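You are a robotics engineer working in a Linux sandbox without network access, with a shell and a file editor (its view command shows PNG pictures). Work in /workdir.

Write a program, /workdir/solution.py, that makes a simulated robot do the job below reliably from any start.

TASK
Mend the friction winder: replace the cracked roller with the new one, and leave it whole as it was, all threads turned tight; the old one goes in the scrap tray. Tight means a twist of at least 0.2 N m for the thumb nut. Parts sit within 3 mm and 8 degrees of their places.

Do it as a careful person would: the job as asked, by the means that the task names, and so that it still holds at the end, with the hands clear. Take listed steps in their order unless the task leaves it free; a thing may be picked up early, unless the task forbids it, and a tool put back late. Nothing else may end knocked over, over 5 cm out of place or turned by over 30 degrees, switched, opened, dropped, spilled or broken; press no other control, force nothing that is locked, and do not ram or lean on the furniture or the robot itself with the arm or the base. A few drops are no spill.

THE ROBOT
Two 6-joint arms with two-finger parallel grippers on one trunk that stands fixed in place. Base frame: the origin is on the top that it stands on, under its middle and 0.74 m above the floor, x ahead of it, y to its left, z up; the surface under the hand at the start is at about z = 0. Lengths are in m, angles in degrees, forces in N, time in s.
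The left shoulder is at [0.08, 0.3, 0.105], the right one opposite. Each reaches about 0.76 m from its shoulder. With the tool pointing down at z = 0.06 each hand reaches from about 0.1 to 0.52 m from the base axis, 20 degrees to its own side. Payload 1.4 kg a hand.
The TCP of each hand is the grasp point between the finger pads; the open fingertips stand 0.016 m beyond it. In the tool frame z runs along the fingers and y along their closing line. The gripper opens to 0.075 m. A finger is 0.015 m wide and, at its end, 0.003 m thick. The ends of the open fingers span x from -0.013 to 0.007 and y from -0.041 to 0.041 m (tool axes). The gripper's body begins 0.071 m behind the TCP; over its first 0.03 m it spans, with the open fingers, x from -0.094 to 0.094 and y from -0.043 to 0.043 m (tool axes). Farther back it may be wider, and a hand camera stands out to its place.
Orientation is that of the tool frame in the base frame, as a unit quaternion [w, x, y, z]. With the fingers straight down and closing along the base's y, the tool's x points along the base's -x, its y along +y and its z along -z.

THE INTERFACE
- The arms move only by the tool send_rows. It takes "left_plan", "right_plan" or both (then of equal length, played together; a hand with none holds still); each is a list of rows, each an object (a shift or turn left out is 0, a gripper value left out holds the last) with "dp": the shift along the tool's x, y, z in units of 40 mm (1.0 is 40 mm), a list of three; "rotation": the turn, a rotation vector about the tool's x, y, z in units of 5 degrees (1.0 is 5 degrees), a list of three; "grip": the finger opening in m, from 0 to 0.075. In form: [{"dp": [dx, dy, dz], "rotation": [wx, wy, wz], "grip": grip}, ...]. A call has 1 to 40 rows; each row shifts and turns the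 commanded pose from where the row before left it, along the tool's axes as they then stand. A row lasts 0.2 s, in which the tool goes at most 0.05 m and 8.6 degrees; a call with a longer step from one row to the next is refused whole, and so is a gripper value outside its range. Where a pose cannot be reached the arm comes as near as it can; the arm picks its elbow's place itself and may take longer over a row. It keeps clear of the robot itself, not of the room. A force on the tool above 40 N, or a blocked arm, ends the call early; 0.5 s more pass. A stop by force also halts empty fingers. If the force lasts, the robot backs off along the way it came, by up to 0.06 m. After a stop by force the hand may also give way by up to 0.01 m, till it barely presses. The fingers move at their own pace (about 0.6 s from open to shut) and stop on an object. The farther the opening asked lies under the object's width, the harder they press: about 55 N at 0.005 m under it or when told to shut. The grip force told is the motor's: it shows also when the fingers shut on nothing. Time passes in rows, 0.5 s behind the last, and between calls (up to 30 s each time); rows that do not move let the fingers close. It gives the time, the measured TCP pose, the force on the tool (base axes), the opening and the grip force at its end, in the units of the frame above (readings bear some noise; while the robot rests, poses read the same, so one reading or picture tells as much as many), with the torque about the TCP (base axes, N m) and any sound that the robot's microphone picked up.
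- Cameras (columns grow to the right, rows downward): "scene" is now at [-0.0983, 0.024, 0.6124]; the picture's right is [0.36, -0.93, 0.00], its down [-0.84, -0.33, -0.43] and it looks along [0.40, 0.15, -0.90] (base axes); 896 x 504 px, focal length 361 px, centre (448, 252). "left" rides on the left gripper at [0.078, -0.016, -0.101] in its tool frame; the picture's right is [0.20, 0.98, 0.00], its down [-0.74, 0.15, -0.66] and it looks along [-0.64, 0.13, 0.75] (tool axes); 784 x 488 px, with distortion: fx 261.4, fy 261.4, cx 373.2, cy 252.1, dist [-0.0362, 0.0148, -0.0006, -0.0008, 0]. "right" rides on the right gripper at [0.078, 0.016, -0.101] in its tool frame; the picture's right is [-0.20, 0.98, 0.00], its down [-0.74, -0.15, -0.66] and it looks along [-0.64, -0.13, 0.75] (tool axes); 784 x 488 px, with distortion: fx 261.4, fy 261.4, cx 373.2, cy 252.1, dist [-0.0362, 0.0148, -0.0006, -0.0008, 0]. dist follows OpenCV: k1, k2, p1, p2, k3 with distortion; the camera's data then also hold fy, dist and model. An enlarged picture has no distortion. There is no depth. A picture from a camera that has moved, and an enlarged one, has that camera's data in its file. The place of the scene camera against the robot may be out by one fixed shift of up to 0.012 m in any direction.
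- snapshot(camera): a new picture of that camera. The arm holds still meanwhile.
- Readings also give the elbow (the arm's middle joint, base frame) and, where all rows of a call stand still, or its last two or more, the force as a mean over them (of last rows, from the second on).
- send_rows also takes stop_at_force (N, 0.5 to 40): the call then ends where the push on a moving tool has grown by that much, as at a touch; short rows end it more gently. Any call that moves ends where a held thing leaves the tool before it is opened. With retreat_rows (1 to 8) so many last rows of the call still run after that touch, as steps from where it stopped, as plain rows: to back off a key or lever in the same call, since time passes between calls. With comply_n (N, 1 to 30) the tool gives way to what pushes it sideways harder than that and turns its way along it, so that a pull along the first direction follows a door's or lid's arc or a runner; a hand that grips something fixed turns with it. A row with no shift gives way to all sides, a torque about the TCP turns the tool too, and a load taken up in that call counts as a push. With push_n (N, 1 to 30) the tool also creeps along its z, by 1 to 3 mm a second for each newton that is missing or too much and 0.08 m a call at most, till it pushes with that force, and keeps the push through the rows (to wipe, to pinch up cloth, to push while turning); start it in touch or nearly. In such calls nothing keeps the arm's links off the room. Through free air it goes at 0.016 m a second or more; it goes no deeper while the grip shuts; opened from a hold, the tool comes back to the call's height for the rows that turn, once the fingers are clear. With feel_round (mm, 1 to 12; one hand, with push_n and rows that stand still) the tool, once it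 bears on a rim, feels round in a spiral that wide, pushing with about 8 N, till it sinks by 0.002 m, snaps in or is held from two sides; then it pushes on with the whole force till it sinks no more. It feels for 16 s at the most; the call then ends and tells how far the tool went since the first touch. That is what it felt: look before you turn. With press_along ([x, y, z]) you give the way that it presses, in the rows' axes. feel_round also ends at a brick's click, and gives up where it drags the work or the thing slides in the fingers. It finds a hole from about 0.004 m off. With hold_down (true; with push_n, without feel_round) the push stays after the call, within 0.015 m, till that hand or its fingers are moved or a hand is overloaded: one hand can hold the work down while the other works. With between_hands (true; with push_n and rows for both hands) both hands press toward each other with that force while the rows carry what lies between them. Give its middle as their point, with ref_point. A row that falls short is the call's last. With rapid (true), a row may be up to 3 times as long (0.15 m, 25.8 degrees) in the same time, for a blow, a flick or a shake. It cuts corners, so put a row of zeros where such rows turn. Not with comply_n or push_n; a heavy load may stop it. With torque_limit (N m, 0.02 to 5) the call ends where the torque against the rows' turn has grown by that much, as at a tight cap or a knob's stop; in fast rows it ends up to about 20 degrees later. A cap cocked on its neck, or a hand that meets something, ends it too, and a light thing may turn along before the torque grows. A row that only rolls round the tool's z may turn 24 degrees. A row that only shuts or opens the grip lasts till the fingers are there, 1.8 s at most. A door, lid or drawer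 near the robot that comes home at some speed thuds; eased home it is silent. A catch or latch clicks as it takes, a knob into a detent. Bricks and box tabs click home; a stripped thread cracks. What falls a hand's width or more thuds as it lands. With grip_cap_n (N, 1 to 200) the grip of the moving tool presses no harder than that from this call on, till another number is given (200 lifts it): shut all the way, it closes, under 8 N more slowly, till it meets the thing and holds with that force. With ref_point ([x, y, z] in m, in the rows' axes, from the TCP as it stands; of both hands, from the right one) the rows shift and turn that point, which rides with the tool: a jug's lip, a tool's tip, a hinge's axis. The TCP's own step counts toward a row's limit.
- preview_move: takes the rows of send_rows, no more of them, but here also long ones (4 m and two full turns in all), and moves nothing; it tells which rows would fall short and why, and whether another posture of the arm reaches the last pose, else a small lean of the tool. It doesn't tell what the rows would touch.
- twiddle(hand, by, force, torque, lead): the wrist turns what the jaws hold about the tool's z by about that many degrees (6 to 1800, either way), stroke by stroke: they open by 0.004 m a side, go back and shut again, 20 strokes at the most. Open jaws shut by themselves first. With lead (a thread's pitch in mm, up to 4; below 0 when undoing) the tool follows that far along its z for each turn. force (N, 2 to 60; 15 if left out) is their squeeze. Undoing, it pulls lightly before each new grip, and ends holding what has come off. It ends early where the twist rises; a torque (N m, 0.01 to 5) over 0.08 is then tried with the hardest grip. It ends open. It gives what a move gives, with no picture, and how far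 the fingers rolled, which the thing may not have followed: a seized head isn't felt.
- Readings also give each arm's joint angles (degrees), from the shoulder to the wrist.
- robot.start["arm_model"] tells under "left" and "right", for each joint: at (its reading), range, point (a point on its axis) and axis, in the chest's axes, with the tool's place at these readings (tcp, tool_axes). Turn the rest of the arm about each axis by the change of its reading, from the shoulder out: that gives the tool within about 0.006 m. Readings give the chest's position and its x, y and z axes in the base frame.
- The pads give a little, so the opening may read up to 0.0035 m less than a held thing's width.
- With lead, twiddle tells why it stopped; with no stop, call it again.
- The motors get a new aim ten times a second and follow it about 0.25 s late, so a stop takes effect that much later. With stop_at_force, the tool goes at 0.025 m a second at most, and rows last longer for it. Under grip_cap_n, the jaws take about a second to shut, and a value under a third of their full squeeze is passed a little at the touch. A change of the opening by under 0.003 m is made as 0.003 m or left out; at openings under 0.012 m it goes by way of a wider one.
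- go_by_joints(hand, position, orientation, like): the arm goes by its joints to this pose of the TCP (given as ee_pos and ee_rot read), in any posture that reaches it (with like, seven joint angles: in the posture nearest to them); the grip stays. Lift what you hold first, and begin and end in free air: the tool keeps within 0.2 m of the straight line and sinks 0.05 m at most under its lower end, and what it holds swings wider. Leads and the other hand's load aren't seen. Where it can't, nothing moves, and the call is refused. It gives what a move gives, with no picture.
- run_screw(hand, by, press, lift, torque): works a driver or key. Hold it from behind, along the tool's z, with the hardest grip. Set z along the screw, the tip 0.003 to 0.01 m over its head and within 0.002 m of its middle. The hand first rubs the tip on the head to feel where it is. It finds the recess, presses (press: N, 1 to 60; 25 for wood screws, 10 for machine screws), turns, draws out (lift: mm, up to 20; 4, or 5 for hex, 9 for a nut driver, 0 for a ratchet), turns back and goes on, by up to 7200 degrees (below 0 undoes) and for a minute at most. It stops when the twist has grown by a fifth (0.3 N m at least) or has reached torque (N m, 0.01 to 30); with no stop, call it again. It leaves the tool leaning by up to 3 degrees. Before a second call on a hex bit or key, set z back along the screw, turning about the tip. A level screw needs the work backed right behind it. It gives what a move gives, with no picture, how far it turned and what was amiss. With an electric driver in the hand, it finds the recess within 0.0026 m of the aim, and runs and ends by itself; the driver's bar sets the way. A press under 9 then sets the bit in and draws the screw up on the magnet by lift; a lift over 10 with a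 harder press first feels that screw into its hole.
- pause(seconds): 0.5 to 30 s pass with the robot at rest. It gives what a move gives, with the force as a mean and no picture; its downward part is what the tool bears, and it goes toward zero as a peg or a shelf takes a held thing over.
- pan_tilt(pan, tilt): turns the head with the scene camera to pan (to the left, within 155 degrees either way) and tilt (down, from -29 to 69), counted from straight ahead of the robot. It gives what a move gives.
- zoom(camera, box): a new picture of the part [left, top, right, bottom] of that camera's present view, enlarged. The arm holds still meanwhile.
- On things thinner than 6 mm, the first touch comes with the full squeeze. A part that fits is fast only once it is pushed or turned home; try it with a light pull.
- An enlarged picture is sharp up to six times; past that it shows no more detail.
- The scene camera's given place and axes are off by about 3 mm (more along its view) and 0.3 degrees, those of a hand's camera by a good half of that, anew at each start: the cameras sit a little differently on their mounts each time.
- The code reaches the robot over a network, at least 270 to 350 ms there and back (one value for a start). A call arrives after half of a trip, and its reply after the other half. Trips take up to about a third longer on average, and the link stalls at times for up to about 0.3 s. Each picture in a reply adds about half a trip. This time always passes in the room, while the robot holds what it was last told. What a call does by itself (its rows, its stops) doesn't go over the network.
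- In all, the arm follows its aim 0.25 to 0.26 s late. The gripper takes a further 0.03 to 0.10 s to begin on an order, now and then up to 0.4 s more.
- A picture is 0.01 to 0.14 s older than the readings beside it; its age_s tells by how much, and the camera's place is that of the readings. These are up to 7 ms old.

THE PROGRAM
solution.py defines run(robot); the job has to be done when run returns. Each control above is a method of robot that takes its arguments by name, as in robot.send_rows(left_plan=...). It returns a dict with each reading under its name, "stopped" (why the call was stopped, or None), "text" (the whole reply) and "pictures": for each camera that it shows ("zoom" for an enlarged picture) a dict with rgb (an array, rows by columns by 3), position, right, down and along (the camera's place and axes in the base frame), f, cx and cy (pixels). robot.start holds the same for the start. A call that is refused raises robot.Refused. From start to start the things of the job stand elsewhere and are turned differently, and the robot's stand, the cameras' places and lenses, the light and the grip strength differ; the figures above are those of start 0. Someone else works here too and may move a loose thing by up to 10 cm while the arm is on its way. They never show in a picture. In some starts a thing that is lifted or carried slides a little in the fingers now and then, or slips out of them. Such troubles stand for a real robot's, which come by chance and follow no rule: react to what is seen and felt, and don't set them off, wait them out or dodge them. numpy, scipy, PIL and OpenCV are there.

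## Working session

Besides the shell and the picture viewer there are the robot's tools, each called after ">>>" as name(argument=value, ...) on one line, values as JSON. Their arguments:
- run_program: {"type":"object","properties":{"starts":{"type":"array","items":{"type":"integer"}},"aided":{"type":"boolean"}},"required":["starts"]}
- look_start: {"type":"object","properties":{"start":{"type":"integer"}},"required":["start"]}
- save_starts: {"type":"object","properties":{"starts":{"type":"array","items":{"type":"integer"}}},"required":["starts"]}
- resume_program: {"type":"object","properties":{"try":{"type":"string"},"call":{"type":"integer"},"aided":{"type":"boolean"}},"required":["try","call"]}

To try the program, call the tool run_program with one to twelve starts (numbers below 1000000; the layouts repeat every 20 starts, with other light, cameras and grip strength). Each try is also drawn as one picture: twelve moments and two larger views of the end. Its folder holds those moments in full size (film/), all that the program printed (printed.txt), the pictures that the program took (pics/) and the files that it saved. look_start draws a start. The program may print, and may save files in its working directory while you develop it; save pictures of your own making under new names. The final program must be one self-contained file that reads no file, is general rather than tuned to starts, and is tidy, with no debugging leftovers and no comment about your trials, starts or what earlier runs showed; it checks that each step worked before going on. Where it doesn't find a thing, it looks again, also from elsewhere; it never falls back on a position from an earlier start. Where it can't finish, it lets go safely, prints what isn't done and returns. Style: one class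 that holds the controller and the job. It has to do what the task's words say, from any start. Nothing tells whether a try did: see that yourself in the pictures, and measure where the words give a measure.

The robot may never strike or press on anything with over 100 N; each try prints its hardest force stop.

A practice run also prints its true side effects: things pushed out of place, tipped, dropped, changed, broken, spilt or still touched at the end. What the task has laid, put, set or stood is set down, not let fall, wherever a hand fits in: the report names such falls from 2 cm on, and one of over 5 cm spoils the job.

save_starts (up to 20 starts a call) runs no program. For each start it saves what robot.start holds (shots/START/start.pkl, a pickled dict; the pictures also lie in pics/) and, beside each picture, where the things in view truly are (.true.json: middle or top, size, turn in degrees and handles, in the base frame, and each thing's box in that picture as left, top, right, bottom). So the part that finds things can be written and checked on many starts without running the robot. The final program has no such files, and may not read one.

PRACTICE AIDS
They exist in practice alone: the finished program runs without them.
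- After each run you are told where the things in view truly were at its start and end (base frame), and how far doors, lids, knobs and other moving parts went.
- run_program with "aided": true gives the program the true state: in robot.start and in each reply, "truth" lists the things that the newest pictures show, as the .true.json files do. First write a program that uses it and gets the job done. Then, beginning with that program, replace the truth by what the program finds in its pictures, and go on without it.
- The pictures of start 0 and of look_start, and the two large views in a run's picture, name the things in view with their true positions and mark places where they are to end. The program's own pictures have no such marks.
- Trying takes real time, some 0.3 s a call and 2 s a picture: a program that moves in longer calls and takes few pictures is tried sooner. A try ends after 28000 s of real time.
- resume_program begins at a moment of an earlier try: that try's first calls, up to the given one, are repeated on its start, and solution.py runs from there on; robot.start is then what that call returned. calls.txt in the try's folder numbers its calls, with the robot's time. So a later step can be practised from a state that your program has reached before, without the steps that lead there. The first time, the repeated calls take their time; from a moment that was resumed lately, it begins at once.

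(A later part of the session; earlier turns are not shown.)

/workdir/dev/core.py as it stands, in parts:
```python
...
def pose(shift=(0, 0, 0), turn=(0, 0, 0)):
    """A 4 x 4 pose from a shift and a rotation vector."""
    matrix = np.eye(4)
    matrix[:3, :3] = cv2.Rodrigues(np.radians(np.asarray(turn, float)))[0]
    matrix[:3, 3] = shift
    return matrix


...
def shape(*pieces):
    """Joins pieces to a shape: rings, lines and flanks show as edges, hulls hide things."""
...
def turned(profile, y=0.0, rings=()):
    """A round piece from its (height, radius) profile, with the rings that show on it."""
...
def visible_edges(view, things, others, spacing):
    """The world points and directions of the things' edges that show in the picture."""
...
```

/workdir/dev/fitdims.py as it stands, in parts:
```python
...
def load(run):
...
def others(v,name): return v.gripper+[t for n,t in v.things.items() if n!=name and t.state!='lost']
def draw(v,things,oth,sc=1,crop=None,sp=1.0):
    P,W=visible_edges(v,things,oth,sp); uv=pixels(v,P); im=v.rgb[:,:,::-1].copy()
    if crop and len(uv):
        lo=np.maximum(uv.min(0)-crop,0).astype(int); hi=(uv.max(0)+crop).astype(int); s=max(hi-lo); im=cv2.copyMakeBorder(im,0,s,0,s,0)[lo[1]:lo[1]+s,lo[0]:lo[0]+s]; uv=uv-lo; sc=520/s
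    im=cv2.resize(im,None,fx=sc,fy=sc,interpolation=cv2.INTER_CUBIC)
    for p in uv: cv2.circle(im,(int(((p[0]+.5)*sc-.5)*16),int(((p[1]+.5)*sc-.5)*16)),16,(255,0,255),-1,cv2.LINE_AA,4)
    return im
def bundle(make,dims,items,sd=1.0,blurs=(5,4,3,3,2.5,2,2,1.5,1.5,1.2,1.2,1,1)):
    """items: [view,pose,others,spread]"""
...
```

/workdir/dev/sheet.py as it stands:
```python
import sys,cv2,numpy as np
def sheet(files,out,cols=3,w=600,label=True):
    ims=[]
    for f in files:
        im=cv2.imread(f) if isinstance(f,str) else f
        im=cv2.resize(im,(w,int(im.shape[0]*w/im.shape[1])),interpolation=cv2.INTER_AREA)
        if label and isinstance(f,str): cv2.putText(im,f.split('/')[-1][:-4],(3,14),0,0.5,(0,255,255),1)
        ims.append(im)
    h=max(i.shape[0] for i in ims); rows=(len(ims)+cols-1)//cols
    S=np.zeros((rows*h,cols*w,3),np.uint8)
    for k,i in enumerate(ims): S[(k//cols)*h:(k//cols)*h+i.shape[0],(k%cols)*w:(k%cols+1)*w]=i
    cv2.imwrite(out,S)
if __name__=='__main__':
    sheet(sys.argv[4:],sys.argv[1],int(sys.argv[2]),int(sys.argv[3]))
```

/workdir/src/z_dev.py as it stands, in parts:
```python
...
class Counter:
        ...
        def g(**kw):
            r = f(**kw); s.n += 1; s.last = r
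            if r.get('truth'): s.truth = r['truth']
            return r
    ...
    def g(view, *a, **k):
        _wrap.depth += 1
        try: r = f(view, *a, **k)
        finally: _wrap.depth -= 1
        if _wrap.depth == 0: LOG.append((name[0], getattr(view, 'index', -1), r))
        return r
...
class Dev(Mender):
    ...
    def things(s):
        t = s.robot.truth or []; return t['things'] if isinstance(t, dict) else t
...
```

```bash
cd /workdir; sed -n '1,112p' runs/021_start0/log.txt | cut -c1-330
```

```text
scrap cracked roller
 reach_for cracked roller
      . 331 t619 n19 [  0.6 -45.   66.9] y-89.5 l0.4 lag [-0.6  1.5 -2.9  0.4  0.  -0.5] Fz 2 Tz 0.04 w50.2 
  take_bearings True a v0 0.80 n732 [-0.2 -1.   0.1 -0.  -0.1  0.5] 
      . 333 t621 n3 [  0.1 -43.   46.9] y-90.0 l0.3 lag [-0.1 -0.5  0.1  0.1 -0.2 -0. ] Fz 1 Tz 0.00 w50.2 
      . 334 t622 n2 [  0.3 -44.3  38.3] y-90.1 l0.3 lag [-0.3  0.8  0.7  0.2  0.2  0.1] Fz 1 Tz -0.03 w50.2 
      . 335 t624 n2 [  0.7 -43.9  38.1] y-90.1 l0.4 lag [-0.4 -0.4  0.2 -0.3  0.2 -0. ] Fz 1 Tz 0.02 w35.1 
 draw_off cracked roller
      . 336 t625 n2 [  0.8 -42.7  40.1] y-90.1 l0.7 lag [-0.8 -1.   2.9 -0.4  0.1 -0. ] Fz -1 Tz -0.01 w35.1 
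      . 337 t626 n2 [ -0.3 -43.3  43.4] y-90.2 l0.8 lag [ 0.3 -0.4  4.6 -0.6 -0.1  0.1] Fz -3 Tz -0.03 w35.1 
      . 338 t627 n2 [ -0.5 -43.2  47.9] y-90.2 l0.6 lag [ 0.5 -0.5  5.2 -0.5 -0.2  0.1] Fz -2 Tz -0.04 w35.1 
      . 339 t628 n2 [  0.3 -42.5  53.4] y-90.1 l0.7 lag [-0.3 -1.2  4.7 -0.6 -0.3 -0. ] Fz -1 Tz 0.03 w35.1 
      . 340 t630 n2 [ -0.3 -43.3  58.4] y-90.2 l0.5 lag [ 0.3 -0.4  4.7 -0.3 -0.2  0.1] Fz -1 Tz 0.03 w35.1 
      . 341 t631 n2 [ -0.7 -43.2  63.4] y-90.3 l0.7 lag [ 0.7 -0.4  4.7 -0.6 -0.3  0.1] Fz -2 Tz -0.03 w35.1 
      . 342 t632 n2 [ -0.7 -43.2  68.7] y-90.3 l0.7 lag [ 0.6 -0.5  4.3 -0.6 -0.3  0.1] Fz -1 Tz 0.01 w35.1 
      . 343 t634 n2 [ -0.7 -43.6  73.5] y-90.3 l0.8 lag [ 0.7 -0.   4.5 -0.6 -0.2  0.1] Fz -0 Tz 0.00 w35.1 
      . 344 t635 n2 [ -0.5 -43.5  78.7] y-90.2 l0.8 lag [ 0.5 -0.2  4.3 -0.6 -0.2  0.1] Fz -1 Tz 0.00 w35.1 
      . 345 t636 n2 [ -0.5 -43.6  83. ] y-90.2 l0.9 lag [ 0.5 -0.   5.  -0.7 -0.3  0.1] Fz -0 Tz -0.01 w35.1 
      . 346 t637 n2 [ -1.1 -43.7  87.1] y-90.2 l0.9 lag [ 1.1  0.1  5.9 -0.7 -0.3  0.1] Fz -1 Tz -0.06 w35.1 
      . 347 t639 n2 [ -1.2 -43.4  93. ] y-90.2 l0.9 lag [ 1.2 -0.3  5.  -0.7 -0.3  0.1] Fz 0 Tz 0.02 w35.1 
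      . 348 t640 n2 [ -1.5 -42.9  97.9] y-90.2 l1.0 lag [ 1.5 -0.7  5.1 -0.9 -0.3  0.1] Fz -3 Tz 0.03 w35.1 
      . 349 t641 n1 [ -1.1 -43.6  98.1] y-90.2 l1.0 lag [-0.4  0.7 -0.2  0.1  0.1  0. ] Fz 2 Tz 0.00 w35.1 
  take_bearings True a v1 0.84 n547 [ 0.2  0.2 -0.2  0.2  0.1 -0. ] 
 check_grasp  a v2 0.51 n131 [-0.9  0.2  1.2 -0.6 -0.5 -0. ] s v2 0.53 n128 [-1.5  0.4  1.1  1.5  4.6 -0.1] est [ -0.9 -43.8  83.3] lean 0.7 err [-0.1 -0.8 -1.7] true tilt 1
      . 352 t646 n12 [ -27.9 -259.8   95.7] y-68.4 l9.2 lag [ 0.1 -1.2  4.3 -0.9 -0.   0.6] Fz 3 Tz -0.02 w35.1 
 find_tray True 
      . 354 t648 n3 [ -34.8 -264.2   71.2] y-68.4 l9.2 lag [ 1.  -0.9  3.8 -0.7 -0.3 -0.3] Fz 1 Tz 0.02 w35.1 
 find_tray True 
      . 356 t650 n1 [ -33.9 -266.2   76.8] y-68.5 l6.2 lag [ 0.8  1.8 -6.8  1.3  0.2 -0.1] Fz -3 Tz 0.02 w35.1 
 set_down cracked roller
      . 357 t653 n10 [ -33.5 -264.1   35.4] y-68.6 l4.7 lag [ 0.5 -0.3  2.5 -0.3 -0.1  0. ] Fz -2 Tz 0.04 w35.1 
  lower
      . 358 t654 n3 [ -32.1 -264.1   31.7] y-68.5 l4.8 lag [-0.9 -0.3 -0.3 -0.2  0.  -0.1] Fz 2 Tz -0.02 w35.1 
      . 359 t656 n3 [ -32.8 -263.9   30.5] y-68.6 l4.8 lag [-0.2 -0.5 -3.1 -0.2  0.   0. ] Fz 4 Tz -0.01 w35.1 
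      . 360 t657 n3 [ -32.9 -263.9   30.1] y-68.6 l5.0 lag [-0.1 -0.5 -6.7 -0.   0.   0. ] Fz 5 Tz 0.02 w35.1 
      . 361 t658 n2 [ -33.3 -263.4   31.4] y-68.6 l4.8 lag [ 0.4 -0.6 -1.3 -0.2 -0.  -0. ] Fz -2 Tz 0.00 w35.1 
      . 362 t660 n2 [ -32.8 -263.7   31.4] y-68.6 l5.0 lag [-0.1 -0.3 -1.3 -0.  -0.  -0. ] Fz 0 Tz -0.04 w50.0 
      . 363 t661 n4 [ -32.8 -264.8   58. ] y-68.6 l5.2 lag [-0.   1.2 -1.7  0.2  0.1  0. ] Fz -2 Tz 0.00 w50.0 
  locate cracked roller True s v5 0.61 n164 [-0.4 -0.3 -1.6  3.3  0.9  0.5] est [ -32.5 -265.7   14.4] lean 2.4 err [ 0.1 -1.2 -0.6] true tilt 0
CHECKPOINT scrapped 364
fit new roller
 seek new roller
      . 365 t670 n32 [ 13.1 213.8 176.5] y14.9 l0.3 lag [ 0.7  0.9 -1.5 -0.3  0.2  0.1] Fz 1 Tz 0.04 w75.1 
  take_bearings True a v6 0.88 n512 [-0.9  1.1  0.4  0.2 -0.4 -0.1] 
  spot new roller True s v8 0.78 n157 [-6.6 -0.8  3.5  0.6 -0.8  5.8] est [-59.7 217.4  13.8] lean 0.9 err [-0.5  0.3 -1.2] true tilt 0
 reach_for new roller
      . 369 t675 n10 [-58.8 218.2  54.6] y35.9 l1.1 lag [-0.8 -1.1 -1.1 -0.2  0.2 -0.1] Fz 2 Tz 0.06 w50.0 
  take_bearings True a v9 0.60 n326 [-2.  -0.2  0.4  0.1 -0.3  0.1] 
  locate new roller True s v10 0.70 n164 [-0.1  0.4  0.2  0.  -0.4  0.5] est [-59.8 217.8  14. ] lean 1.0 err [-0.6  0.7 -1. ] true tilt 0
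      . 372 t678 n3 [-60.5 217.   36.6] y36.5 l1.0 lag [ 0.6  0.6  0.2 -0.  -0.4 -0.2] Fz 1 Tz -0.01 w50.0 
      . 373 t679 n2 [-58.7 218.2  29.2] y36.0 l0.8 lag [-1.1 -0.6 -0.4  0.1 -0.2  0.3] Fz 0 Tz -0.05 w50.0 
      . 374 t680 n1 [-61.1 217.2  28.5] y36.4 l1.1 lag [ 1.2  0.4  0.2  0.   0.1 -0.1] Fz 0 Tz -0.05 w50.0 
      . 375 t681 n1 [-60.8 216.8  28. ] y36.1 l0.9 lag [ 0.9  0.8  0.7  0.1 -0.1  0.2] Fz -1 Tz -0.06 w50.0 
      . 376 t682 n1 [-59.8 217.4  28.8] y36.3 l0.9 lag [-0.1  0.2  0.   0.1 -0.1  0. ] Fz 0 Tz -0.01 w50.0 
      . 377 t684 n2 [-59.2 218.2  28.8] y36.3 l1.2 lag [-0.6 -0.8 -0.1 -0.1  0.3  0. ] Fz 0 Tz -0.02 w34.3 
      . 378 t685 n2 [-59.  218.6  42.1] y36.4 l1.3 lag [-0.2 -0.4  1.7 -0.   0.1 -0.1] Fz -2 Tz 0.02 w34.3 
 check_grasp  a v11 0.57 n121 [-1.1  0.3  0.7 -0.3 -0.3  0. ] s v11 0.58 n121 [-1.2  0.3  0.9 -0.4 -0.4  0. ] est [-58.7 218.8  26.7] lean 1.5 err [-0.4  0.7 -1.3] true tilt 0
 put_on new roller
      . 380 t693 n27 [  0.7 -43.2 101.1] y-89.8 l0.1 lag [-0.9 -0.1 -2.4  0.1  0.5 -0.2] Fz 1 Tz 0.03 w34.3 
  take_bearings True a v12 0.83 n545 [ 1.4 -2.2 -0.1  0.5  0.5  0.1] 
  check_grasp  a v13 0.52 n121 [ 0.  -0.1 -0.1 -0.5  0.3  0. ] s v13 0.59 n121 [-0.4 -0.3 -0.6 -1.5  5.8  0.1] est [  3.4 -44.1  85.5] lean 1.5 err [ 0.1 -1.  -2.5] true tilt 1
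      . 383 t696 n3 [ -0.3 -42.6  92.6] y-89.9 l0.7 lag [ 0.3 -0.6 -0.  -0.2  0.1 -0.1] Fz -0 Tz -0.04 w34.3 
      . 384 t697 n1 [ -0.3 -42.8  91.8] y-89.9 l1.0 lag [ 0.3 -0.4  0.9 -0.2 -0.1 -0.1] Fz -1 Tz 0.01 w34.3 
      . 385 t698 n1 [ -0.3 -42.9  91.9] y-89.9 l1.0 lag [ 0.3 -0.3  0.8 -0.2 -0.1 -0.1] Fz 0 Tz -0.02 w34.3 
      . 386 t699 n1 [  0.2 -43.2  91.8] y-90.4 l0.9 lag [-0.2  0.   0.8 -0.1 -0.   0.4] Fz 1 Tz 0.04 w34.3 
  lower
      . 387 t701 n3 [  0.1 -43.5  90.3] y-89.9 l0.9 lag [-0.2  0.3 -2.4  0.2  0.1 -0.1] Fz -0 Tz -0.05 w34.3 
      . 388 t702 n2 [  0.5 -44.3  86.9] y-90.0 l1.0 lag [-0.5  1.1 -3.   0.3  0.1 -0. ] Fz -2 Tz 0.00 w34.3 
      . 389 t703 n2 [  1.1 -44.3  83.2] y-90.0 l1.0 lag [-1.2  1.1 -3.3  0.4  0.2 -0. ] Fz 0 Tz -0.05 w34.3 
      . 390 t704 n2 [  1.2 -44.5  79.2] y-90.0 l1.0 lag [-1.3  1.2 -3.3  0.2 -0.  -0. ] Fz 2 Tz -0.02 w34.3 
      . 391 t706 n2 [  0.7 -44.5  74.2] y-90.0 l1.0 lag [-0.8  1.3 -2.4  0.4  0.2 -0. ] Fz 0 Tz -0.01 w34.3 
      . 392 t707 n2 [  0.6 -44.8  70.8] y-90.0 l1.0 lag [-0.7  1.6 -3.   0.4  0.2 -0. ] Fz 0 Tz -0.01 w34.3 
      . 393 t708 n2 [  0.3 -45.   66.6] y-90.0 l1.0 lag [-0.3  1.8 -2.8  0.4  0.2 -0. ] Fz 1 Tz -0.01 w34.3 
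      . 394 t710 n2 [  0.6 -44.7  62.5] y-89.9 l1.0 lag [-0.7  1.5 -2.7  0.5  0.2 -0.1] Fz 1 Tz -0.03 w34.3 
      . 395 t711 n2 [  0.5 -44.6  58.7] y-90.0 l1.0 lag [-0.6  1.4 -2.9  0.3  0.1 -0. ] Fz 1 Tz 0.01 w34.3 
      . 396 t712 n2 [ -0.  -45.2  54.4] y-90.0 l1.0 lag [-0.   2.  -2.6  0.5  0.2 -0. ] Fz 2 Tz -0.08 w34.3 
      . 397 t713 n2 [  0.5 -44.3  50.8] y-89.9 l1.0 lag [-0.6  1.  -3.   0.4  0.2 -0.1] Fz 0 Tz 0.02 w34.3 
      . 398 t714 n2 [  0.2 -45.   47.5] y-89.9 l1.0 lag [-0.3  1.8 -3.7  0.5  0.2 -0.1] Fz 2 Tz -0.04 w34.3 
      . 399 t716 n2 [  0.6 -44.8  43.1] y-89.9 l1.0 lag [-0.7  1.6 -3.3  0.4  0.2 -0.1] Fz 1 Tz 0.00 w34.3 
      . 400 t717 n2 [  0.9 -44.4  38.7] y-89.9 l0.9 lag [-1.   1.2 -2.9  0.3  0.2 -0.1] Fz 1 Tz 0.01 w34.3 
      . 401 t718 n2 [  0.4 -44.9  37.6] y-89.9 l1.0 lag [-0.5  1.7 -5.8  0.5  0.2 -0.1] Fz 4 Tz -0.04 w34.3 
      . 402 t720 n2 [  0.5 -45.   38.1] y-90.1 l1.0 lag [-0.1  0.1 -0.5  0.1  0.1  0.2] Fz 0 Tz -0.02 w34.3 
      . 403 t721 n2 [ -0.5 -44.6  38.3] y-90.0 l1.1 lag [ 0.9 -0.3 -0.7  0.1 -0.1  0.1] Fz -1 Tz 0.01 w50.2 
      . 404 t723 n4 [ -0.8 -44.1  61.9] y-89.9 l1.2 lag [ 0.3 -0.4  1.5 -0.3 -0.3 -0.1] Fz -2 Tz -0.02 w50.2 
 take_bearings True a v14 0.86 n594 [ 0.4  0.1 -0.4 -0.1 -0.  -0.1] 
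 locate new roller True s v15 0.81 n135 [ 0.1 -0.1 -0.6 -0.  -0.2  0. ] est [  0.1 -43.4  23.6] lean 0.2 err [-0.2 -0.4 -1.4] true tilt 0
CHECKPOINT on new roller 406
fit bar
 reach_for bar
      . 407 t727 n10 [132.9 -19.2  51.2] y-74.9 l0.9 lag [ 1.6  2.4 -6.9  0.7  0.4  0.1] Fz 2 Tz 0.04 w44.3 
  take_bearings True a v16 0.78 n652 [-0.5  0.4  0.3 -0.1 -0.3 -0. ] 
  locate bar True s v17 0.98 n488 [ 0.3 -0.3 -0.3  0.5 -0.9  0. ] est [133.9 -13.1   5.5] lean 1.2 err [0.1 0.2 1.5] true tilt 0
      . 410 t730 n3 [135.7 -16.4  27.1] y-74.9 l1.1 lag [-1.  -0.7 -0.1  0.1 -0.1  0.1] Fz 0 Tz 0.04 w44.3 
      . 411 t732 n3 [134.7 -17.3  17.7] y-74.9 l1.0 lag [ 0.   0.2  1.3  0.  -0.2  0.2] Fz 1 Tz -0.04 w44.3 
      . 412 t733 n2 [134.3 -16.2  17.6] y-74.5 l0.9 lag [ 0.4 -1.1  0.2  0.  -0.2 -0.5] Fz 3 Tz -0.05 w29.4 
      . 413 t735 n2 [132.4 -15.3  23.7] y-74.2 l1.2 lag [ 2.  -0.7  8.9 -0.6 -0.5 -0.3] Fz -2 Tz -0.02 w29.4 
 check_grasp  a v18 0.93 n311 [-0.1 -0.2  0.5  0.  -0.2 -0.1] est [131.9 -11.9  11.4] lean 1.1 err [0.1 1.4 2.4] true tilt 1
 put_on bar
      . 415 t738 n10 [ 1.1 -4.1 93.4] y-89.5 l0.2 lag [-0.9  1.2 -2.9  0.4  0.3 -0.3] Fz 2 Tz -0.02 w29.4 
  take_bearings True a v19 0.93 n502 [ 0.3 -0.  -0.1  0.2  0.3  0.2] 
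  check_grasp  a v20 0.95 n311 [-0.1  0.   0.2 -0.  -0.1  0.1] est [ 0.7 -1.  80.4] lean 0.7 err [-0.3 -0.   0.4] true tilt 1
      . 418 t741 n3 [ 0.7 -1.9 85.5] y-89.7 l0.2 lag [-0.4 -1.  -0.8  0.2  0.2 -0.1] Fz 0 Tz 0.05 w29.4 
      . 419 t742 n1 [-0.4 -2.  83.2] y-90.0 l0.9 lag [ 0.7 -0.8  1.5 -0.2 -0.3  0.3] Fz -2 Tz 0.02 w29.4 
      . 420 t743 n1 [ 0.1 -2.4 83.2] y-90.0 l0.7 lag [ 0.2 -0.4  1.5 -0.1 -0.2  0.3] Fz -2 Tz 0.02 w29.4 
      . 421 t744 n1 [ 0.4 -3.5 84.7] y-89.6 l0.4 lag [-0.1  0.7 -0.   0.1  0.  -0.1] Fz -2 Tz -0.07 w29.4 
      . 422 t745 n1 [ 0.6 -2.8 85.2] y-89.6 l0.4 lag [-0.3 -0.  -0.5  0.1  0.  -0.2] Fz -1 Tz 0.01 w29.4 
  lower
      . 423 t746 n3 [ 0.2 -2.5 82.1] y-89.6 l0.6 lag [ 0.1 -0.3 -0.9 -0.1  0.  -0.2] Fz -4 Tz 0.02 w29.4 
      . 424 t748 n2 [-0.3 -3.4 79.1] y-89.7 l0.3 lag [ 0.5  0.6 -1.9  0.2  0.1 -0. ] Fz -1 Tz 0.03 w29.4 
      . 425 t749 n2 [-0.1 -3.4 76. ] y-89.7 l0.2 lag [ 0.4  0.6 -2.8  0.2  0.2 -0. ] Fz -1 Tz 0.02 w29.4 
      . 426 t750 n2 [-0.  -3.3 72.7] y-89.7 l0.2 lag [ 0.2  0.4 -3.5  0.2  0.2 -0. ] Fz 1 Tz 0.03 w29.4 
      . 427 t752 n2 [ 0.  -3.4 68. ] y-89.7 l0.3 lag [ 0.2  0.6 -2.8  0.1  0.3 -0. ] Fz -1 Tz -0.02 w29.4 
```

```bash
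cd /workdir; grep -n "tighten\|CHECK" runs/021_start0/log.txt; awk '/CHECKPOINT on bar/{f=1} f' runs/021_start0/log.txt | sed -n '1,48p' | cut -c1-200; echo ...;  grep -B12 -A18 tighten runs/021_start0/log.txt | head -34 | cut -c1-220; tail -42 runs/021_start0/log.txt | grep -v '^  File\|^    [~a-z]' | cut -c1-330
```

```text
40:CHECKPOINT scrapped 364
87:CHECKPOINT on new roller 406
122:CHECKPOINT on bar 436
227:  tighten cone-end nut
240:CHECKPOINT on cone-end nut 546
390:  tighten crank-end nut
402:CHECKPOINT on crank-end nut 691
CHECKPOINT on bar 436
fit cone-end nut
 reach_for cone-end nut
      . 437 t771 n11 [  37.6 -165.7   49.7] y-60.3 l10.7 lag [-3.  -0.5 -7.4  0.4  1.   0.1] Fz 1 Tz 0.00 w39.4 
  take_bearings False a v23 0.87 n184 [-0.4 -1.4 -1.  -0.2 -0.4 -0.1] 
  locate cone-end nut True s v24 0.58 n80 [ 1.2 -2.1  0.3 -0.2 -0.3 -0. ] est [  36.8 -169.8    6.3] lean 0.2 err [ 0.7 -3.1 -1.7] true tilt 0
      . 440 t774 n3 [  36.1 -167.1   25.1] y-60.3 l10.0 lag [-0.2 -1.   0.5 -0.3  0.2  0.1] Fz 2 Tz -0.03 w39.4 
      . 441 t775 n2 [  36.8 -168.2   18.2] y-60.3 l10.1 lag [-1.   0.  -0.6 -0.1 -0.   0.1] Fz 3 Tz -0.03 w39.4 
      . 442 t776 n1 [  36.5 -168.3   18.3] y-60.3 l10.2 lag [-0.7  0.1 -0.7  0.   0.   0.1] Fz 2 Tz -0.02 w39.4 
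      . 443 t777 n2 [  35.5 -168.7   18.1] y-60.0 l10.5 lag [ 1.   0.5  0.2  0.4 -0.1 -0.4] Fz 1 Tz -0.04 w24.3 
      . 444 t778 n2 [  33.  -164.9   22.5] y-59.9 l9.4 lag [ 2.7 -3.7 10.7 -0.9 -0.7 -0. ] Fz -2 Tz -0.02 w24.3 
 check_grasp  a v25 0.61 n60 [-0.4  0.2 -0.4  0.1 -0.  -0. ] s v25 0.61 n60 [ 0.4  0.1 -1.4  0.2  0.6 -0. ] est [  33.7 -166.    11.1] lean 1.1 err [ 0.5 -3.4 -0.9] true tilt 1
 screw_on cone-end nut
  put_on cone-end nut
      . 446 t784 n19 [  -3.6 -106.5   89.5] y29.9 l9.6 lag [ 2.   3.6 -4.   0.9 -0.3  0.1] Fz 0 Tz 0.00 w24.3 
   take_bearings True a v26 0.81 n1210 [-0.3 -0.1  0.4  0.2 -0.5 -0.3] 
   check_grasp  a v27 0.62 n60 [ 0.2 -0.2 -0.3  0.1  0.2 -0. ] s v27 0.60 n61 [ 1.4 -0.3 -1.6  0.2  1.1 -0. ] est [  -2.9 -106.1   79. ] lean 1.4 err [ 1.9  0.8 -1. ] true tilt 1
      . 449 t787 n3 [  -1.  -102.8   81.7] y30.1 l10.7 lag [-0.4  0.1 -2.5  0.1  0.3 -0.1] Fz 1 Tz 0.01 w24.3 
      . 450 t788 n1 [  -1.  -102.8   79.6] y30.2 l10.7 lag [-0.4  0.1 -0.4  0.1  0.3 -0.2] Fz -0 Tz -0.01 w24.3 
   lower
      . 451 t790 n3 [  -0.5 -102.4   74.1] y30.1 l10.6 lag [-0.9 -0.2  1.5 -0.1  0.1 -0.2] Fz 1 Tz 0.00 w24.3 
      . 452 t791 n2 [  -0.5 -102.6   71.8] y30.0 l10.7 lag [-0.9 -0.1 -0.2 -0.1  0.2  0. ] Fz 3 Tz 0.01 w24.3 
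      . 453 t792 n2 [  -0.3 -102.4   71.6] y30.0 l10.7 lag [-1.2 -0.3 -4.  -0.1  0.2  0. ] Fz 6 Tz 0.02 w24.3 
      . 454 t793 n2 [  -0.8 -103.    71.3] y30.0 l10.7 lag [-0.7  0.3 -7.7 -0.1  0.2  0. ] Fz 7 Tz 0.01 w24.3 
      . 455 t799 n23 [  -0.6 -103.1   70.8] y-149.4 l11.6 lag [ 1.4  2.4 -4.9  1.4 -0.2 -0.6] Fz 2 Tz 0.04 w24.3 
  comes_off
      . 456 t800 n4 [  -1.9 -102.7   71.6] y-149.4 l11.7 lag [ 1.4 -0.3  8.2 -0.2 -0.3  0. ] Fz -4 Tz -0.02 w24.3 
      . 457 t802 n3 [  -0.  -102.8   70.8] y-149.2 l11.7 lag [-0.6 -0.3  0.   0.  -0.1 -0.1] Fz 1 Tz 0.01 w24.3 
      . 458 t803 n1 [   0.1 -102.5   70.9] y-149.2 l11.8 lag [-0.1 -0.3 -0.1 -0.1 -0.1  0. ] Fz -0 Tz 0.06 w24.3 
      . 459 t804 n2 [   0.4 -103.4   71.3] y-149.2 l11.8 lag [-0.4  0.6 -0.5  0.2  0.1 -0. ] Fz 0 Tz 0.00 w39.4 
      . 460 t808 n14 [   0.4 -101.7   70.2] y29.6 l0.4 lag [-0.3 -0.1  2.8 -0.4 -0.2  0.4] Fz 1 Tz -0.04 w39.4 
  take_bearings True a v28 0.85 n1052 [ 0.8 -0.1 -0.4  0.1 -0.   0. ] 
      . 462 t810 n1 [   0.5 -101.2   72.1] y30.0 l0.1 lag [-0.5 -0.6  0.9  0.1 -0.1  0. ] Fz -2 Tz 0.05 w39.4 
      . 463 t811 n2 [   0.3 -101.6   72.5] y30.2 l0.2 lag [ 0.2  0.4 -0.4  0.1  0.1 -0.3] Fz 0 Tz -0.05 w24.3 
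      . 464 t817 n23 [  -0.6 -103.2   71.3] y-148.7 l0.1 lag [ 0.4  1.2  0.6  0.2 -0.  -1. ] Fz 1 Tz 0.06 w24.3 
      . 465 t818 n1 [  -0.7 -103.2   71.1] y-148.6 l0.2 lag [ 0.1  0.   0.2 -0.1 -0.  -0.1] Fz 0 Tz -0.05 w24.3 
      . 466 t819 n2 [  -0.6 -103.1   71.1] y-148.6 l0.2 lag [-0.  -0.1  0.2 -0.1 -0.  -0.1] Fz 0 Tz 0.02 w39.2 
      . 467 t823 n14 [  -0.4 -101.4   72.8] y30.2 l0.1 lag [ 0.3 -0.4 -0.4  0.   0.1 -0.3] Fz -0 Tz -0.01 w39.2 
  take_bearings True a v29 0.84 n1042 [-0.2 -0.1  0.   0.  -0.1 -0. ] 
      . 469 t825 n2 [  -0.9 -102.2   72.7] y30.1 l0.2 lag [0.3 0.9 0.1 0.1 0.1 0.1] Fz 1 Tz -0.05 w24.3 
      . 470 t830 n23 [   0.1 -102.3   71.3] y-149.6 l0.7 lag [ 0.8  0.9  1.   0.2 -0.4 -0.4] Fz 0 Tz 0.09 w24.3 
      . 471 t832 n1 [   0.3 -101.7   71.3] y-149.3 l0.8 lag [-0.2 -0.6  0.   0.  -0.1 -0.3] Fz -0 Tz 0.00 w24.3 
      . 472 t833 n2 [   0.6 -102.6   71.5] y-149.3 l0.8 lag [-0.5  0.3 -0.2  0.1 -0.1 -0.2] Fz 1 Tz 0.02 w39.4 
      . 473 t837 n14 [  -0.2 -102.2   72.6] y29.7 l0.1 lag [ 0.3  0.4 -0.6  0.1 -0.1  0.3] Fz 0 Tz 0.01 w39.4 
  take_bearings True a v30 0.85 n1056 [ 0.1  0.2 -0.2 -0.  -0.   0.1] 
      . 475 t839 n2 [   0.2 -102.    72.3] y29.9 l0.2 lag [-0.3 -0.4  0.1  0.1  0.  -0.1] Fz 1 Tz -0.01 w24.3 
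      . 476 t844 n23 [  -0.6 -102.8   70.8] y-149.7 l0.2 lag [ 0.4  1.2  1.1  0.4 -0.2 -0.3] Fz -2 Tz -0.01 w24.3 
      . 477 t845 n1 [  -0.2 -102.6   70.7] y-149.6 l0.5 lag [-0.4 -0.3  0.1  0.3 -0.  -0.1] Fz 1 Tz 0.04 w24.3 
...
      . 523 t949 n14 [  -1.1 -101.5   67.9] y30.1 l0.1 lag [ 1.1 -0.3  0.1  0.   0.1 -0.1] Fz -0 Tz 0.00 w39.4 
  take_bearings True a v38 0.83 n1029 [-0.1  0.2 -0.3  0.   0.   0. ] 
      . 525 t950 n1 [  -1.  -101.5   67.6] y30.1 l0.1 lag [ 1.  -0.2  0.4  0.   0.1 -0.1] Fz -0 Tz -0.02 w39.4 
      . 526 t952 n2 [  -0.1 -101.8   67.8] y30.0 l0.1 lag [-0.9  0.2 -0.2 -0.   0.   0.1] Fz -0 Tz 0.05 w24.3 
      . 527 t958 n23 [   0.8 -101.8   66.8] y-149.3 l0.7 lag [-0.7 -0.   0.6  0.1 -0.6 -0.7] Fz 2 Tz 0.08 w24.3 
      . 528 t958 n1 [   1.1 -101.5   66.4] y-149.2 l0.8 lag [-0.3 -0.4  0.5  0.  -0.1 -0.1] Fz 0 Tz 0.06 w24.3 
      . 529 t960 n2 [   2.1 -102.    67.2] y-149.1 l0.8 lag [-1.3  0.1 -0.3  0.1 -0.1 -0.3] Fz -1 Tz 0.07 w39.4 
      . 530 t964 n14 [   2.2 -101.8   67.4] y29.7 l0.1 lag [-2.2 -0.   0.1 -0.  -0.1  0.2] Fz 1 Tz 0.01 w39.4 
  take_bearings True a v39 0.85 n1057 [ 0.1 -0.2  0.5  0.  -0.   0. ] 
      . 532 t965 n1 [   0.3 -101.7   66.5] y29.9 l0.2 lag [-0.3 -0.1  1.1 -0.1 -0.1  0.1] Fz -0 Tz 0.01 w39.4 
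      . 533 t967 n2 [   0.7 -101.6   66.5] y30.1 l0.2 lag [-0.4 -0.1  0.   0.  -0.  -0.2] Fz 1 Tz -0.01 w24.3 
      . 534 t968 n23 [   0.5 -102.1   66.7] y16.0 l0.2 lag [ 0.  0.  0. -0.  0.  0.] Fz 0 Tz -0.04 w24.3 ['stopped in row 3 (left hand): the torque grew by the amount asked; the commanded pose is now the measured one']
  tighten cone-end nut
      . 535 t969 n1 [   0.6 -101.5   66.4] y16.0 l0.3 lag [-0.2 -0.6  0.4  0.1 -0.2 -2.5] Fz -1 Tz 0.24 w24.3 
      . 536 t970 n1 [   0.4 -102.2   66.3] y14.7 l0.3 lag [-0.   0.1  0.4  0.3 -0.1 -3.7] Fz 0 Tz 0.32 w24.3 
      . 537 t972 n1 [   0.5 -102.1   66.6] y12.4 l0.5 lag [-0.1 -0.   0.2  0.1 -0.4 -3.8] Fz 0 Tz 0.40 w24.3 
      . 538 t972 n1 [   0.3 -102.1   66.6] y10.6 l0.4 lag [ 0.  -0.   0.2  0.3 -0.3 -4.5] Fz -0 Tz 0.42 w24.3 
      . 539 t974 n1 [   0.6 -102.3   66.6] y8.2 l0.4 lag [-0.3  0.2  0.2  0.2 -0.3 -4.5] Fz -0 Tz 0.49 w24.3 
      . 540 t975 n1 [   0.3 -102.2   66.7] y5.9 l0.7 lag [ 0.  -0.   0.2  0.1 -0.6 -4.7] Fz -0 Tz 0.38 w24.3 
      . 541 t976 n1 [   0.4 -102.3   66.5] y4.0 l0.4 lag [-0.2  0.1  0.3  0.3 -0.3 -5.3] Fz 1 Tz 0.48 w24.3 
      . 542 t977 n1 [   0.4 -102.6   66.8] y4.2 l0.5 lag [-0.   0.3 -0.3  0.1  0.  -0.2] Fz 0 Tz -0.06 w24.3 
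      . 543 t978 n2 [   0.6 -102.4   66.6] y4.5 l0.5 lag [-0.2  0.1 -0.1  0.  -0.1 -0.5] Fz 0 Tz -0.06 w39.4 
      . 544 t980 n4 [  -0.7 -101.2   88.4] y5.2 l0.9 lag [ 1.4 -1.2  3.8 -0.4 -0.5 -0.7] Fz -2 Tz -0.03 w39.4 
 take_bearings True a v40 0.87 n1333 [ 1.9 -0.5 -0.9 -0.   0.2  0.2] 
 locate cone-end nut True s v41 0.65 n78 [ 2.   0.7 -2.1 -0.2  0.   0. ] est [   2.  -101.1   53.9] lean 0.2 err [ 2.8  0.9 -2.1] true tilt 0
CHECKPOINT on cone-end nut 546
fit crank-end nut
 reach_for crank-end nut
      . 547 t991 n15 [ 23.7 169.3  45.7] y0.1 l0.7 lag [-1.8  0.5 -2.9  0.3  0.7 -0.3] Fz 2 Tz 0.04 w39.4 
  take_bearings True a v42 0.34 n644 [ 1.8  1.5 -3.1 -0.9 -2.1 -0.5] s v42 0.79 n650 [-2.5  1.7 -0.  -0.1 -0.2 -0. ] 
  locate crank-end nut True s v43 0.58 n78 [ 0.3 -0.9 -0.9 -0.1 -0.1 -0. ] est [ 22.3 168.9   5.4] lean 0.1 err [ 1.4  0.3 -2.6] true tilt 0
--
  take_bearings True a v63 0.93 n515 [-0.1 -0.2  0.1 -0.  -0.   0. ] 
      . 670 t1247 n2 [ -0.3 102.7  67.3] y74.8 l0.2 lag [ 1.1 -0.5  0.4 -0.1 -0.2 -0.3] Fz -1 Tz -0.02 w24.3 
      . 683 t1269 n1 [ -1.1 101.5  67.9] y57.8 l0.6 lag [ 0.1  0.4  0.1  0.3  0.  -3.7] Fz -1 Tz 0.39 w24.3 
      . 684 t1270 n1 [ -1.1 101.5  67.9] y55.6 l0.7 lag [-0.   0.4  0.1  0.4 -0.1 -3.9] Fz -1 Tz 0.42 w24.3 
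      . 685 t1271 n1 [ -1.2 101.4  67.8] y53.4 l0.9 lag [ 0.1  0.6  0.2  0.4 -0.3 -4.2] Fz 1 Tz 0.62 w24.3 
      . 686 t1272 n1 [ -1.2 101.5  67.7] y51.3 l0.7 lag [ 0.1  0.5  0.2  0.2 -0.1 -4.7] Fz 0 Tz 0.47 w24.3 
      . 687 t1273 n1 [ -1.6 101.4  67.9] y51.6 l0.8 lag [ 0.4  0.1 -0.1  0.2 -0.  -0.3] Fz 0 Tz -0.02 w24.3 
      . 688 t1274 n2 [ -1.1 101.4  67.8] y51.7 l0.8 lag [-0.1  0.1 -0.   0.1 -0.1 -0.4] Fz -0 Tz 0.02 w39.4 
      . 689 t1276 n3 [ -1.9 101.   90.3] y52.1 l1.0 lag [ 0.7  0.4  2.5 -0.  -0.1 -0.4] Fz -2 Tz 0.01 w39.4 
 take_bearings True a v65 0.87 n668 [ 0.5  0.7 -0.5 -0.1  0.1  0.1] 
 locate crank-end nut True s v66 0.56 n78 [ 0.1  1.  -0.9 -0.8  0.3 -0. ] est [  0.1 102.8  55.1] lean 0.9 err [-0.6  0.8 -0.9] true tilt 0
CHECKPOINT on crank-end nut 691
fit crank
 reach_for crank
      . 692 t1281 n21 [-82.3  74.   98.9] y-37.7 l18.1 lag [ 0.  0.  0.  0. -0. -0.] Fz 3 Tz 0.05 w39.4 ["left hand out of reach, approached as far as the arm can: row 14 (row 14: the arm would meet the robot's body; short by 0.004 m and 8.0 degrees)"]
Traceback (most recent call last):
RuntimeError: the left hand was held up: out of reach
```

```bash
cd /workdir/dev; cat > u7.py <<'EOF'
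from fitdims import *
V=load('020_start0')+load('020_start16')+load('021_start0')
def make(g): return shape(turned([(0,9),(g.z0,9),(g.z0,g.r),(g.z1,g.r),(16,g.rt)],rings=[(16,g.rt),(16,g.rh),(g.z1,g.r)]))
items=[]
for v in V:
    w=getattr(v,'what',(0,0))
    if w[0]=='take_bearings':
        for n in ('crank-end nut','cone-end nut'):
            t=v.things[n]
            if t.state=='seated' and v.index%2==0 and len(visible_edges(v,[t],others(v,n),1.5)[0])>55: items.append([v,t.pose,others(v,n),np.array([.3,.3,.1,.2,.2,1])])
ims=[]
for v in V:
    w=getattr(v,'what',(0,0))
    if w[1] and 'nut' in w[1]:
        t=v.things[w[1]]; p=t.pose.copy()
        if w[0]=='locate' and t.state=='loose': p=v.fits[-1][1].motion@p; p[2,3]=0
        items.append([v,p,others(v,w[1]),np.array([2,2,.7,.5,.5,1])])
print(len(items))
form,poses,ch=bundle(make,dict(z0=5,r=12.7,z1=15,rt=11.9,rh=2.9),items)
ims=[draw(it[0],[SimpleNamespace(shape=form,pose=p)],it[2],crop=25) for it,p in zip(items,poses)][-8:]
def make(g): return shape(turned([(g.z0,g.r),(g.z1,g.r),(g.z2,g.rt)],rings=[(g.z2,g.rt),(22,g.rb),(22,g.rh),(g.z0,g.r)]))
items=[]
for v in V:
    w=getattr(v,'what',(0,0))
    if w[1] and 'roller' in w[1] and w[0]!='spot':
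        t=v.things[w[1]]; items.append([v,t.pose,others(v,w[1]),np.array([2,2,1,1,1,1])])
form,poses,ch=bundle(make,dict(z0=1,r=18,z1=20.2,z2=21,rt=17.6,rb=6.5,rh=4.4),items); print(ch)
ims+=[draw(it[0],[SimpleNamespace(shape=form,pose=p)],it[2],crop=25) for it,p in zip(items,poses)]
sheet(ims,'/tmp/s.png',4,390)
EOF
python3 u7.py
```

```text
34
{'z0': 5.0, 'r': 12.73, 'z1': 14.82, 'rt': 11.84, 'rh': 3.25}
sd [1.   0.01 0.02 0.01 0.01]
scores [0.86 0.78 0.82 0.78 0.94 0.74 0.86 0.85 0.88 0.96 0.9  0.63 0.62 0.66 0.64 0.61 0.68 0.76 0.66 0.68 0.75 0.69 0.69 0.69 0.73 0.66 0.68 0.64 0.6  0.6  0.61 0.62 0.61 0.69]
{'z0': 1.95, 'r': 18.09, 'z1': 20.2, 'z2': 19.98, 'rt': 18.06, 'rb': 7.04, 'rh': 4.23}
sd [0.12 0.06 1.   0.05 0.06 0.03 0.04]
scores [0.74 0.86 0.93 0.84 0.77 0.88]
[[ 0.16 -0.69 -0.59  0.03 -0.43  0.  ]
 [-0.62  1.4  -1.42  5.04  0.23  0.  ]
 [-0.05  0.28  0.77 -0.25  0.5  -0.  ]
 [ 0.32  0.    0.49  0.13  0.68 -0.  ]
 [-1.15  0.08  1.49  0.15  1.23 -0.  ]
 [ 0.14 -0.49 -0.64 -0.1  -0.17  0.  ]]
```

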